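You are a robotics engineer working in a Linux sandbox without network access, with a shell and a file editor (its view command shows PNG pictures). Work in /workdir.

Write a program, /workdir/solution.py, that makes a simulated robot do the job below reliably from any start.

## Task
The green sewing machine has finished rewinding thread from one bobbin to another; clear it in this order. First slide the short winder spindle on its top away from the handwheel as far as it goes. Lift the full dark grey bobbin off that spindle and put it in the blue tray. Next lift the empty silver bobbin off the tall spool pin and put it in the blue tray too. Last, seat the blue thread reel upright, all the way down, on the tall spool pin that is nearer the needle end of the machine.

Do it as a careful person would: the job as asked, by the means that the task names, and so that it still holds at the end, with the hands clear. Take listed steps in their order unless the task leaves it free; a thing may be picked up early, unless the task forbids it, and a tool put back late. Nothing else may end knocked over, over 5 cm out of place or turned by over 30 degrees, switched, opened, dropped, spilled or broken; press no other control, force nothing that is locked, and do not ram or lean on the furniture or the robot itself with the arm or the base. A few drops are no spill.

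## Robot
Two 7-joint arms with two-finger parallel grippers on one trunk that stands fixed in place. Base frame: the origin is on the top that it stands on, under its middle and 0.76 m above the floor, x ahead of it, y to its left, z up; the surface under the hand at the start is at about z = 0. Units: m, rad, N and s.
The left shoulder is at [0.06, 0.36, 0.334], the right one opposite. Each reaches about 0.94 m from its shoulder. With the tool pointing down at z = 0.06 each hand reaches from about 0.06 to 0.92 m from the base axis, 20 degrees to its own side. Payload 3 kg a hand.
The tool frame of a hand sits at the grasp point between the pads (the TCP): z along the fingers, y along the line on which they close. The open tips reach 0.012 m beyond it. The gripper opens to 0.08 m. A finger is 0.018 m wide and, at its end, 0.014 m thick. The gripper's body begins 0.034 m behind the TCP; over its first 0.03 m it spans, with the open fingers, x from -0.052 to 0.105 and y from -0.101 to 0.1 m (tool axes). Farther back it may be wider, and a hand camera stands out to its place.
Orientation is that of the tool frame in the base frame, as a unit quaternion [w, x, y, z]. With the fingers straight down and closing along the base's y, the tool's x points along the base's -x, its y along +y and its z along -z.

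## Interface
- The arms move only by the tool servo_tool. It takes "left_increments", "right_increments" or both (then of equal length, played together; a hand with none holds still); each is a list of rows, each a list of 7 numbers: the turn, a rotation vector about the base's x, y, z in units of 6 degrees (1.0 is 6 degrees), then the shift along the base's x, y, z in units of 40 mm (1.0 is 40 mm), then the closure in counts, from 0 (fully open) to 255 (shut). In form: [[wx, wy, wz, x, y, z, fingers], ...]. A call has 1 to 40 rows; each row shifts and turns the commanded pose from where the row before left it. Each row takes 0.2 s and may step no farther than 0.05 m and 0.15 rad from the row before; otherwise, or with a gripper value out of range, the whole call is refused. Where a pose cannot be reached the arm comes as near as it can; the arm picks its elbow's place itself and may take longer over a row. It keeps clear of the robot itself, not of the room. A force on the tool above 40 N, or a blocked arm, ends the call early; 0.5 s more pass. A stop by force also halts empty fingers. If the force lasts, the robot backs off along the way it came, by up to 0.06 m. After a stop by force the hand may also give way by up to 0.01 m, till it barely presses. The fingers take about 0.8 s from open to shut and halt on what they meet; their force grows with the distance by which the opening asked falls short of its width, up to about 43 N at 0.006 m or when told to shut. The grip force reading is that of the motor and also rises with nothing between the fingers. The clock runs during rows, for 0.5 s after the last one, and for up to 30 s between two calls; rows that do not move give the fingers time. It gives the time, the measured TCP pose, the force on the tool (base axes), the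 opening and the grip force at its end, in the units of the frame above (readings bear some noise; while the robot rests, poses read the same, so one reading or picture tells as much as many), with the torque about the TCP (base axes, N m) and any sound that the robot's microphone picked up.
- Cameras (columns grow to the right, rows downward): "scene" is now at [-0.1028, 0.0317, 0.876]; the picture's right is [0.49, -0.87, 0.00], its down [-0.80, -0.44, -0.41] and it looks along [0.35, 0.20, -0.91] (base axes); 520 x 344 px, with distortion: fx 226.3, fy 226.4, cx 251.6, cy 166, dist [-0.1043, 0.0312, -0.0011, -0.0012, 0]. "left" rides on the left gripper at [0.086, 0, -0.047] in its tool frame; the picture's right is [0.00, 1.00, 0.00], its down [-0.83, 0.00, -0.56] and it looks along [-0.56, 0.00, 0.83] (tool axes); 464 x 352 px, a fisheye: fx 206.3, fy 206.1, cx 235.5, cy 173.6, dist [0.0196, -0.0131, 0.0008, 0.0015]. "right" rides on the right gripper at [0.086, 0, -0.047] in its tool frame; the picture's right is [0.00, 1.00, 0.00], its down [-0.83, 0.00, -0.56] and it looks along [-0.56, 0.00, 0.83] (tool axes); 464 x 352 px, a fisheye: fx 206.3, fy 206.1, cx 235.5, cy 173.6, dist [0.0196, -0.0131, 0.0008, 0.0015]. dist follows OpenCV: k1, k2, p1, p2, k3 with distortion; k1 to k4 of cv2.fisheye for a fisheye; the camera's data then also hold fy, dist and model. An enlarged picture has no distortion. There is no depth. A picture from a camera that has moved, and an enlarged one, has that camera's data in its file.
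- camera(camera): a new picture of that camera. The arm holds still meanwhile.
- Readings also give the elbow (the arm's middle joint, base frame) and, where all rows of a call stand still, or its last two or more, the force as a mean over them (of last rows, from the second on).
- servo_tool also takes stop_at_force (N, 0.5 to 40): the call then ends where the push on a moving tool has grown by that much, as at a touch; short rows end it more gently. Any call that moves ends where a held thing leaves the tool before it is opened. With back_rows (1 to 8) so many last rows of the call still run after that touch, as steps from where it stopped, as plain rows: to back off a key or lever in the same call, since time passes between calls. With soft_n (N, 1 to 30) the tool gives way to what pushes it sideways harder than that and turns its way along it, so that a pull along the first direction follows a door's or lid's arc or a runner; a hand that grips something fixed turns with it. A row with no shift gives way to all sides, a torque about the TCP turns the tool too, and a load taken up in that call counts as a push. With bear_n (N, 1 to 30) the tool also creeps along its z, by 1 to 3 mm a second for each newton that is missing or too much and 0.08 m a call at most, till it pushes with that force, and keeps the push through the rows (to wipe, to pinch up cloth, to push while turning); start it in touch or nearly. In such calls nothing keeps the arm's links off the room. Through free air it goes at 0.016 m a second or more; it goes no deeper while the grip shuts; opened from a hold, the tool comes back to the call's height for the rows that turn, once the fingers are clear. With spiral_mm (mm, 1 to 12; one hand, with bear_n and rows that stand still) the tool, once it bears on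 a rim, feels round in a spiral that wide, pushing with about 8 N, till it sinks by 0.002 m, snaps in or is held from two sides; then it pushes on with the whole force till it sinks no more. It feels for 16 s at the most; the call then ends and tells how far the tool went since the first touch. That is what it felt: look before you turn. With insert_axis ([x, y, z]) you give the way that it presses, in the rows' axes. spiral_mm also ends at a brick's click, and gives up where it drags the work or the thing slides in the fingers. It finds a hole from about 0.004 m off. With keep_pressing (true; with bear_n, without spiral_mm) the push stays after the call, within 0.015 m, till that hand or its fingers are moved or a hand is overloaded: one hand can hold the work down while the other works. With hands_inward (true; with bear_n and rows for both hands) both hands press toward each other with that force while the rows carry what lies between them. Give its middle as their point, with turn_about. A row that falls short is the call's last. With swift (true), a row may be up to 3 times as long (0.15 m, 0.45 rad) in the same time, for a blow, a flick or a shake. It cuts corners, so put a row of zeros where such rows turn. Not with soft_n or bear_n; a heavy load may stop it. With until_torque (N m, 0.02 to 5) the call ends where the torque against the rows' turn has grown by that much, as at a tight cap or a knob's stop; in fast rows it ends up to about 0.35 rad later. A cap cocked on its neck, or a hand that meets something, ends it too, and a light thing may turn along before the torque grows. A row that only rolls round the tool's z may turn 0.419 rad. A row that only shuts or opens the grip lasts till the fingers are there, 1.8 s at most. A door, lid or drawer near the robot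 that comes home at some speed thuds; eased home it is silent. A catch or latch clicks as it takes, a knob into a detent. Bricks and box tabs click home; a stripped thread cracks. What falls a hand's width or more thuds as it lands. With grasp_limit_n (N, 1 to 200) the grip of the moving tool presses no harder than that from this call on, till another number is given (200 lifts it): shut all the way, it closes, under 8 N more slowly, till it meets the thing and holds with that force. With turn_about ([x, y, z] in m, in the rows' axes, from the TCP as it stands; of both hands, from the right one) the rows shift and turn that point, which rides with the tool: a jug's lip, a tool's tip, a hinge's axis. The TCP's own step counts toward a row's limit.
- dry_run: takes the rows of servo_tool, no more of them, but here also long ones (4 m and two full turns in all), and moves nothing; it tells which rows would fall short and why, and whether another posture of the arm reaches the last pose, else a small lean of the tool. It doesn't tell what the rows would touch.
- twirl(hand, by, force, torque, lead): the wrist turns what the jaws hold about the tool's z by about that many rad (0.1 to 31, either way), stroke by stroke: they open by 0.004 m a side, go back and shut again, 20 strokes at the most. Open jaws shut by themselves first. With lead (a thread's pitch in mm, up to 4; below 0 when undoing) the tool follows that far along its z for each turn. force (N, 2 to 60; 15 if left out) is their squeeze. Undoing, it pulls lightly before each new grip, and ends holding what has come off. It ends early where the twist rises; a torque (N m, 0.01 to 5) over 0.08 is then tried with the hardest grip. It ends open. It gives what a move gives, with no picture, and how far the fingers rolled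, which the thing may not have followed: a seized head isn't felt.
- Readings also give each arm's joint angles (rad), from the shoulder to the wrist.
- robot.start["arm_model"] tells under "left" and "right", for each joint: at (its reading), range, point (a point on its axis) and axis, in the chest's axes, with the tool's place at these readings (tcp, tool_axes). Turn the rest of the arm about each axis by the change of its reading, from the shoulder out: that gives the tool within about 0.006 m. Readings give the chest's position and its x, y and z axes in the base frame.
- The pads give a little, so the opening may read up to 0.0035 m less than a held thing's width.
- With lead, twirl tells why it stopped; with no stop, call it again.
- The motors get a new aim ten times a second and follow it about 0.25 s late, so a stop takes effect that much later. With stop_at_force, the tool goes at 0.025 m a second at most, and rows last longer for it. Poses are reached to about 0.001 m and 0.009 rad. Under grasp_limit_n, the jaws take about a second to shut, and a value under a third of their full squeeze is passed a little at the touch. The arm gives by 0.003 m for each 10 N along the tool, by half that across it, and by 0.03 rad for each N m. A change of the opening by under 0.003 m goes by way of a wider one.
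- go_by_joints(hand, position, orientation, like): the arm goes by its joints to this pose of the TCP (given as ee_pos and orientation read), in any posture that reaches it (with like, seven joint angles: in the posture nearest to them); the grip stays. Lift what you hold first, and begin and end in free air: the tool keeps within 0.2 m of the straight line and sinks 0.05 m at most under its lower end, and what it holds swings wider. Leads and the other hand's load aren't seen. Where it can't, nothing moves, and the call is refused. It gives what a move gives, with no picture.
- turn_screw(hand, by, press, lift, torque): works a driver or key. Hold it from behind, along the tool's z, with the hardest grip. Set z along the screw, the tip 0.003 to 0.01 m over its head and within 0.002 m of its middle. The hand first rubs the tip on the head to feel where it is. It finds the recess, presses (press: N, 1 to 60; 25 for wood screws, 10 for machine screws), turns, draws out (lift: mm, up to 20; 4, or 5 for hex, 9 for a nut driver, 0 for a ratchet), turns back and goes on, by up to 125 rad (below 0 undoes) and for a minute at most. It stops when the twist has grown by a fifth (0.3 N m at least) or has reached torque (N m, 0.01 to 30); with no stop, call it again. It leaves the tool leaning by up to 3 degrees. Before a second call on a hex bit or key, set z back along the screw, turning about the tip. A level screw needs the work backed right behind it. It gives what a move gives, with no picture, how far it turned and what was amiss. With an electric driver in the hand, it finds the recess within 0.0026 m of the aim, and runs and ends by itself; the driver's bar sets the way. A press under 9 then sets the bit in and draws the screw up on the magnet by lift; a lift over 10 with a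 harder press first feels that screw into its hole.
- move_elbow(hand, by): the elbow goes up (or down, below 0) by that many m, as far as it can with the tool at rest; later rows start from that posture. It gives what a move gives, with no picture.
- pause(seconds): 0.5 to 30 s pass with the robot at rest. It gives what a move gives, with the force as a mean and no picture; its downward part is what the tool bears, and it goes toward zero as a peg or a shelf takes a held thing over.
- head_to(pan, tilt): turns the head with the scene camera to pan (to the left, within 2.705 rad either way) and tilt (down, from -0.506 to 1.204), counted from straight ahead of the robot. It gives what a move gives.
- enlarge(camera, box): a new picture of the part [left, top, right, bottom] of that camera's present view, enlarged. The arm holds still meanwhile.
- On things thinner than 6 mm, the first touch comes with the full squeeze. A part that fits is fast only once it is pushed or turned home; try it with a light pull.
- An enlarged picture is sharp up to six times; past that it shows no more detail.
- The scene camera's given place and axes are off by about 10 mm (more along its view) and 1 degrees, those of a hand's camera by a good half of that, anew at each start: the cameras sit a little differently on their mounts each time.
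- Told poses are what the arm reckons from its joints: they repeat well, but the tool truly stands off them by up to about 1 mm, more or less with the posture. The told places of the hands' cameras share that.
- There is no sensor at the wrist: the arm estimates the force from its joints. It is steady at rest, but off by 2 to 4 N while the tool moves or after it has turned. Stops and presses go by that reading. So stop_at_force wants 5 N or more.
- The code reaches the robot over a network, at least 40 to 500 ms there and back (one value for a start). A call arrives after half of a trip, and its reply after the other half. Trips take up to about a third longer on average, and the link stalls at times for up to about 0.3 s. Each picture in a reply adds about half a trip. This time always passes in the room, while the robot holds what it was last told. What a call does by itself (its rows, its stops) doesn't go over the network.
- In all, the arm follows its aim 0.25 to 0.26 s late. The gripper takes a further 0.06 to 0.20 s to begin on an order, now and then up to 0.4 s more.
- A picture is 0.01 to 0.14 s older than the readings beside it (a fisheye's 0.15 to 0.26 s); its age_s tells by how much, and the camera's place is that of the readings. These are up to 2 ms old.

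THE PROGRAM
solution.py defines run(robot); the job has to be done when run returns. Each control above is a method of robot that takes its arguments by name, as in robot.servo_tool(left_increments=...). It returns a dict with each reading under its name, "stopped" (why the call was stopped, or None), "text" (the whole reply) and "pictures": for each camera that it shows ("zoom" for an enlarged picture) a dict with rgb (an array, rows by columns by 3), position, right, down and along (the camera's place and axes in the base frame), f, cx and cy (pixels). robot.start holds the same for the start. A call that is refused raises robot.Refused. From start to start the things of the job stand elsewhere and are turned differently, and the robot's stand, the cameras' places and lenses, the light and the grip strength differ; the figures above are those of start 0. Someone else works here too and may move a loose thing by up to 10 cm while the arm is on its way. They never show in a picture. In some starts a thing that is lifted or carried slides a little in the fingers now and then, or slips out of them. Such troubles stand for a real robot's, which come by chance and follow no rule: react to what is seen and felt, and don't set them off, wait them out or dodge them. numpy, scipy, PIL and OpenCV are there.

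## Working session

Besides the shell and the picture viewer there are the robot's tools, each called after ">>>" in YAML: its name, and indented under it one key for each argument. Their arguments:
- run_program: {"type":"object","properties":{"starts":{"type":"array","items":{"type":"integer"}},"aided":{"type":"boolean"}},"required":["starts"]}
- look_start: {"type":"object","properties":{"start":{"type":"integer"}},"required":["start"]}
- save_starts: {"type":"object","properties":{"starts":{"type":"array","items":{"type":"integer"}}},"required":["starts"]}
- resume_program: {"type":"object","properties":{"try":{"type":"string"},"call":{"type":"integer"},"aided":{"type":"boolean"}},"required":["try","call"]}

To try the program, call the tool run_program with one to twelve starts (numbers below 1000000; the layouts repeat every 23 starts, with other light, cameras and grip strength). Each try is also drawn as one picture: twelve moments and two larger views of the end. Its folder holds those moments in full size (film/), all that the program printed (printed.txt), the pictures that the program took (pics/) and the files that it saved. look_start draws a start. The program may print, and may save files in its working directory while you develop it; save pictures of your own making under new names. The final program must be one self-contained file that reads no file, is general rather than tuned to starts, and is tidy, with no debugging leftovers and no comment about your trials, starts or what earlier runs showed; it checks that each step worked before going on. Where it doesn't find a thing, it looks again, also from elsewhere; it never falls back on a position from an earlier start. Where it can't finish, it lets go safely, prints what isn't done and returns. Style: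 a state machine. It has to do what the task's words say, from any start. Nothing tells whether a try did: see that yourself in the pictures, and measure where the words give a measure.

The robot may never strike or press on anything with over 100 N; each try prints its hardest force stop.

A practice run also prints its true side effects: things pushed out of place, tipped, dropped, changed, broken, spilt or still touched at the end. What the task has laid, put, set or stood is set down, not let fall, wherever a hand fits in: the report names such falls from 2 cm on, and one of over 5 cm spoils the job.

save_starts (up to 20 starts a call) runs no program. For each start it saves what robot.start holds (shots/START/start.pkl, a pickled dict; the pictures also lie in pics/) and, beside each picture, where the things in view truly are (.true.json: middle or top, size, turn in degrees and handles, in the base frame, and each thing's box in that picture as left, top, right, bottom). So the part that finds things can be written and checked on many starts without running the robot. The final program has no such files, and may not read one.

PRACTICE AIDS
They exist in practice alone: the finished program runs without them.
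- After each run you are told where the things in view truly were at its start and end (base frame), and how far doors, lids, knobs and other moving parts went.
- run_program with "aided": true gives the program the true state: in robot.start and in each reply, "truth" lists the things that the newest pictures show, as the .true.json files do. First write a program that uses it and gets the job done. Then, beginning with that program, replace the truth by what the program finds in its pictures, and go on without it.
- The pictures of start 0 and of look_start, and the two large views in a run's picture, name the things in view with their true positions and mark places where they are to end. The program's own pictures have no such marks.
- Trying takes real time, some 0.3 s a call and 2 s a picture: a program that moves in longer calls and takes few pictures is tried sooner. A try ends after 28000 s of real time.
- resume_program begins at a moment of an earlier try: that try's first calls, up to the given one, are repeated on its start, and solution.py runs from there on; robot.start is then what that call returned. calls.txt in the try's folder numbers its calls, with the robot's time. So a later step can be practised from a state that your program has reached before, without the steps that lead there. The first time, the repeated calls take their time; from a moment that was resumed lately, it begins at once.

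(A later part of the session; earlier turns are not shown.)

View /workdir/runs/072_start4004/film.png

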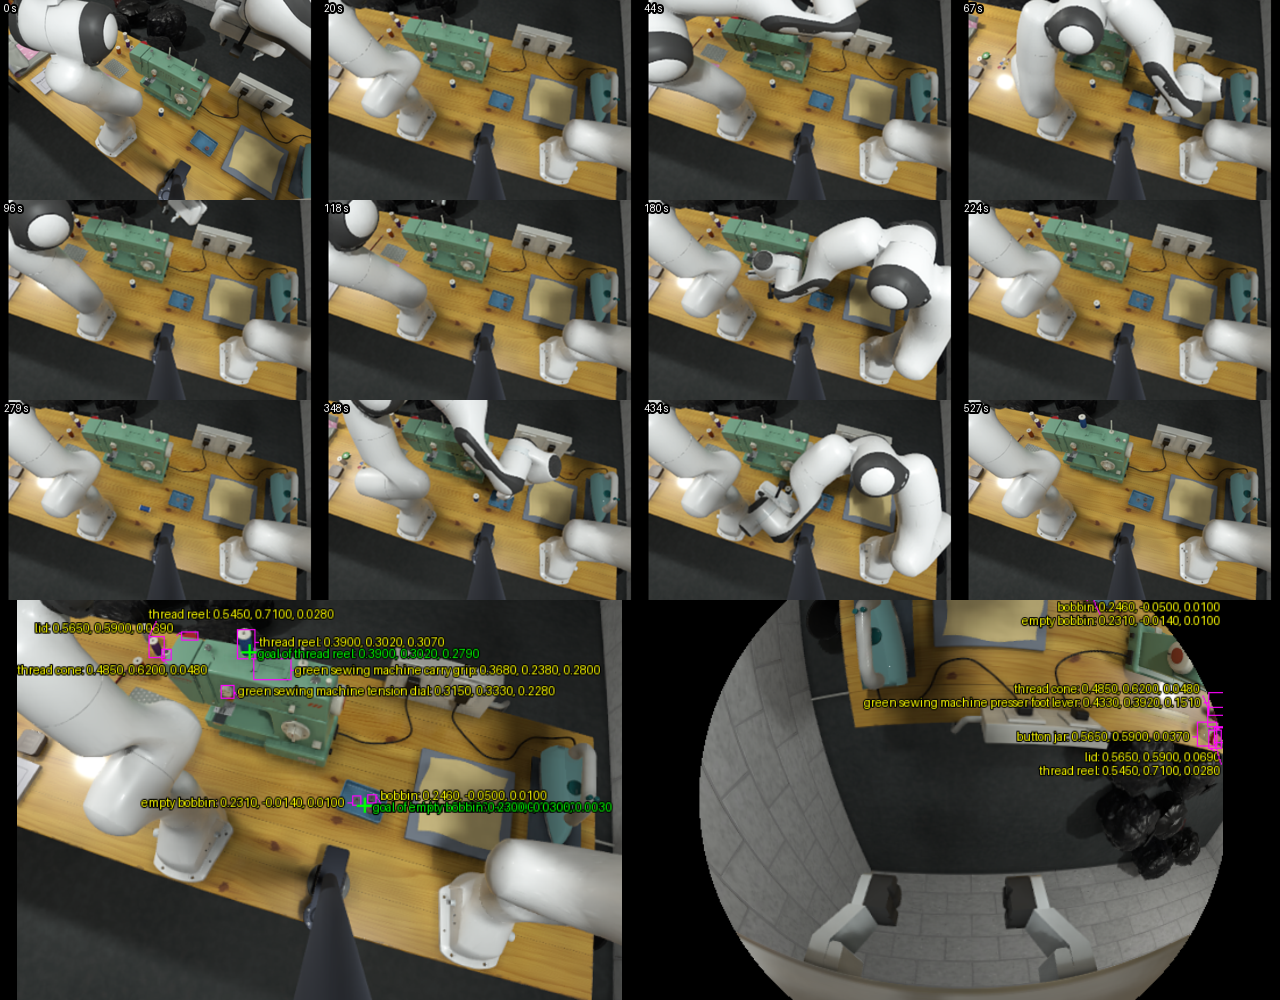

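View /workdir/runs/072_start4007/film.png

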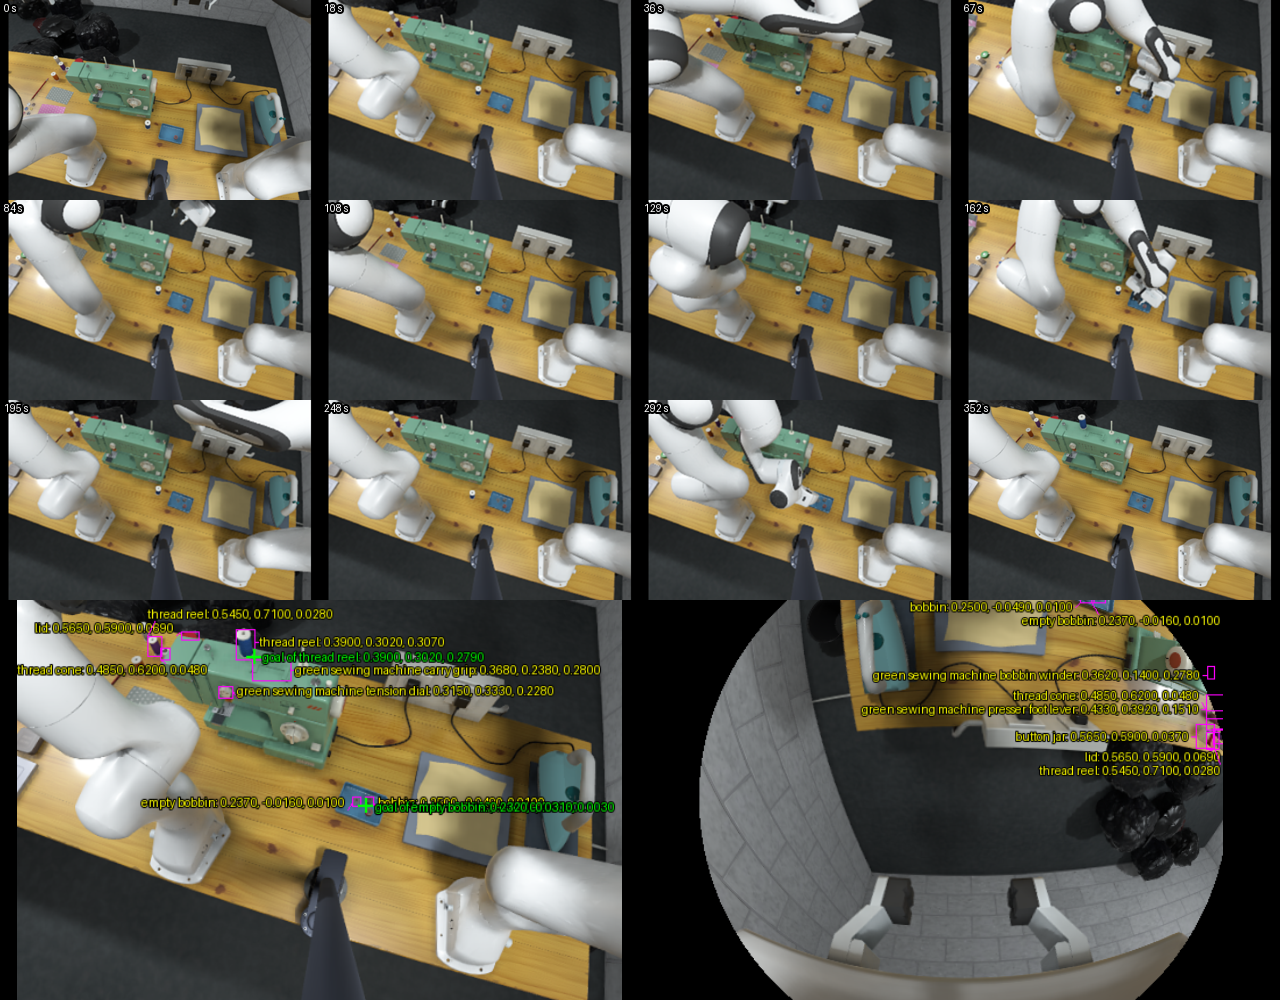

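```bash
cd /workdir; python3 -m py_compile solution.py && echo compiles; grep -n -i -E "open\(|truth|pickle|imwrite|\.save\(|start [0-9]|trial|debug|TODO" solution.py | head; sed -n 1,40p solution.py
```

```text
compiles
661:    def open(self, width):
689:        self.open(opening)
818:            def misfit(trial):
819:                gaps = ((picture.pixels(shape(trial)[:, :3]) - targets) * normals).sum(axis=1)[seen]
820:                return np.r_[np.sign(gaps) * np.sqrt(np.log1p((4 * gaps / span) ** 2)), (trial - guess) / play]
1392:                    arm.open(min(arm.opening + 0.01, 0.08))
1419:                arm.open(opening)
1505:        arm.open(BOBBIN_OPENING)
1631:            arm.open(BOBBIN_OPENING)
1755:            arm.open(0.004)
"""Clears the sewing machine after rewinding.

The winder spindle is slid to its stop, the full and the empty bobbin go into the tray, and the thread reel is
seated on the spool pin at the needle end. The job is a state machine (class Job); each state checks its result.
Lengths are in metres; a hand's attitude is given as a yaw and a lean in degrees (see attitude).
"""
from dataclasses import dataclass
from functools import cached_property

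import cv2
import numpy as np
from numpy.lib.stride_tricks import sliding_window_view
from scipy.optimize import least_squares
from scipy.spatial import cKDTree
from scipy.spatial.distance import cdist
from scipy.spatial.transform import Rotation

UP = np.array([0.0, 0.0, 1.0])

# The machine, in its own frame: the origin on the table under the spool pin at the needle end, x toward its back,
# y from the handwheel toward the needle.
DECK_Z = 0.278
SEAT_Z = 0.279
SEAT_RADIUS = 0.011
PIN_TOP_Z = 0.343
NEEDLE_PIN = np.array([0.0, 0.0, 0.0])
WHEEL_PIN = np.array([0.006, -0.124, 0.0])
WINDER_ENGAGED = np.array([-0.028, -0.173, 0.0])
WINDER_TRAVEL = 0.011
WINDER_SEAT_Z = 0.281
MACHINE_BOXES = [
    ((-0.096, -0.218, 0.000), (0.050, -0.045, 0.066)),  # base
    ((-0.078, -0.045, 0.000), (0.032, 0.110, 0.024)),  # foot plate
    ((-0.063, -0.070, 0.000), (0.030, 0.160, 0.068)),  # free arm
    ((-0.074, -0.206, 0.000), (0.028, -0.058, 0.282)),  # pillar
    ((-0.074, -0.060, 0.185), (0.028, 0.187, 0.282)),  # upper arm
    ((-0.074, -0.008, 0.140), (0.028, 0.187, 0.200)),  # head
    ((-0.055, 0.050, 0.060), (0.060, 0.140, 0.160)),  # needle and presser foot
    ((-0.100, -0.196, 0.090), (-0.070, -0.095, 0.170)),  # lower controls
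    ((-0.086, -0.140, 0.190), (-0.070, 0.120, 0.270)),  # upper controls
```

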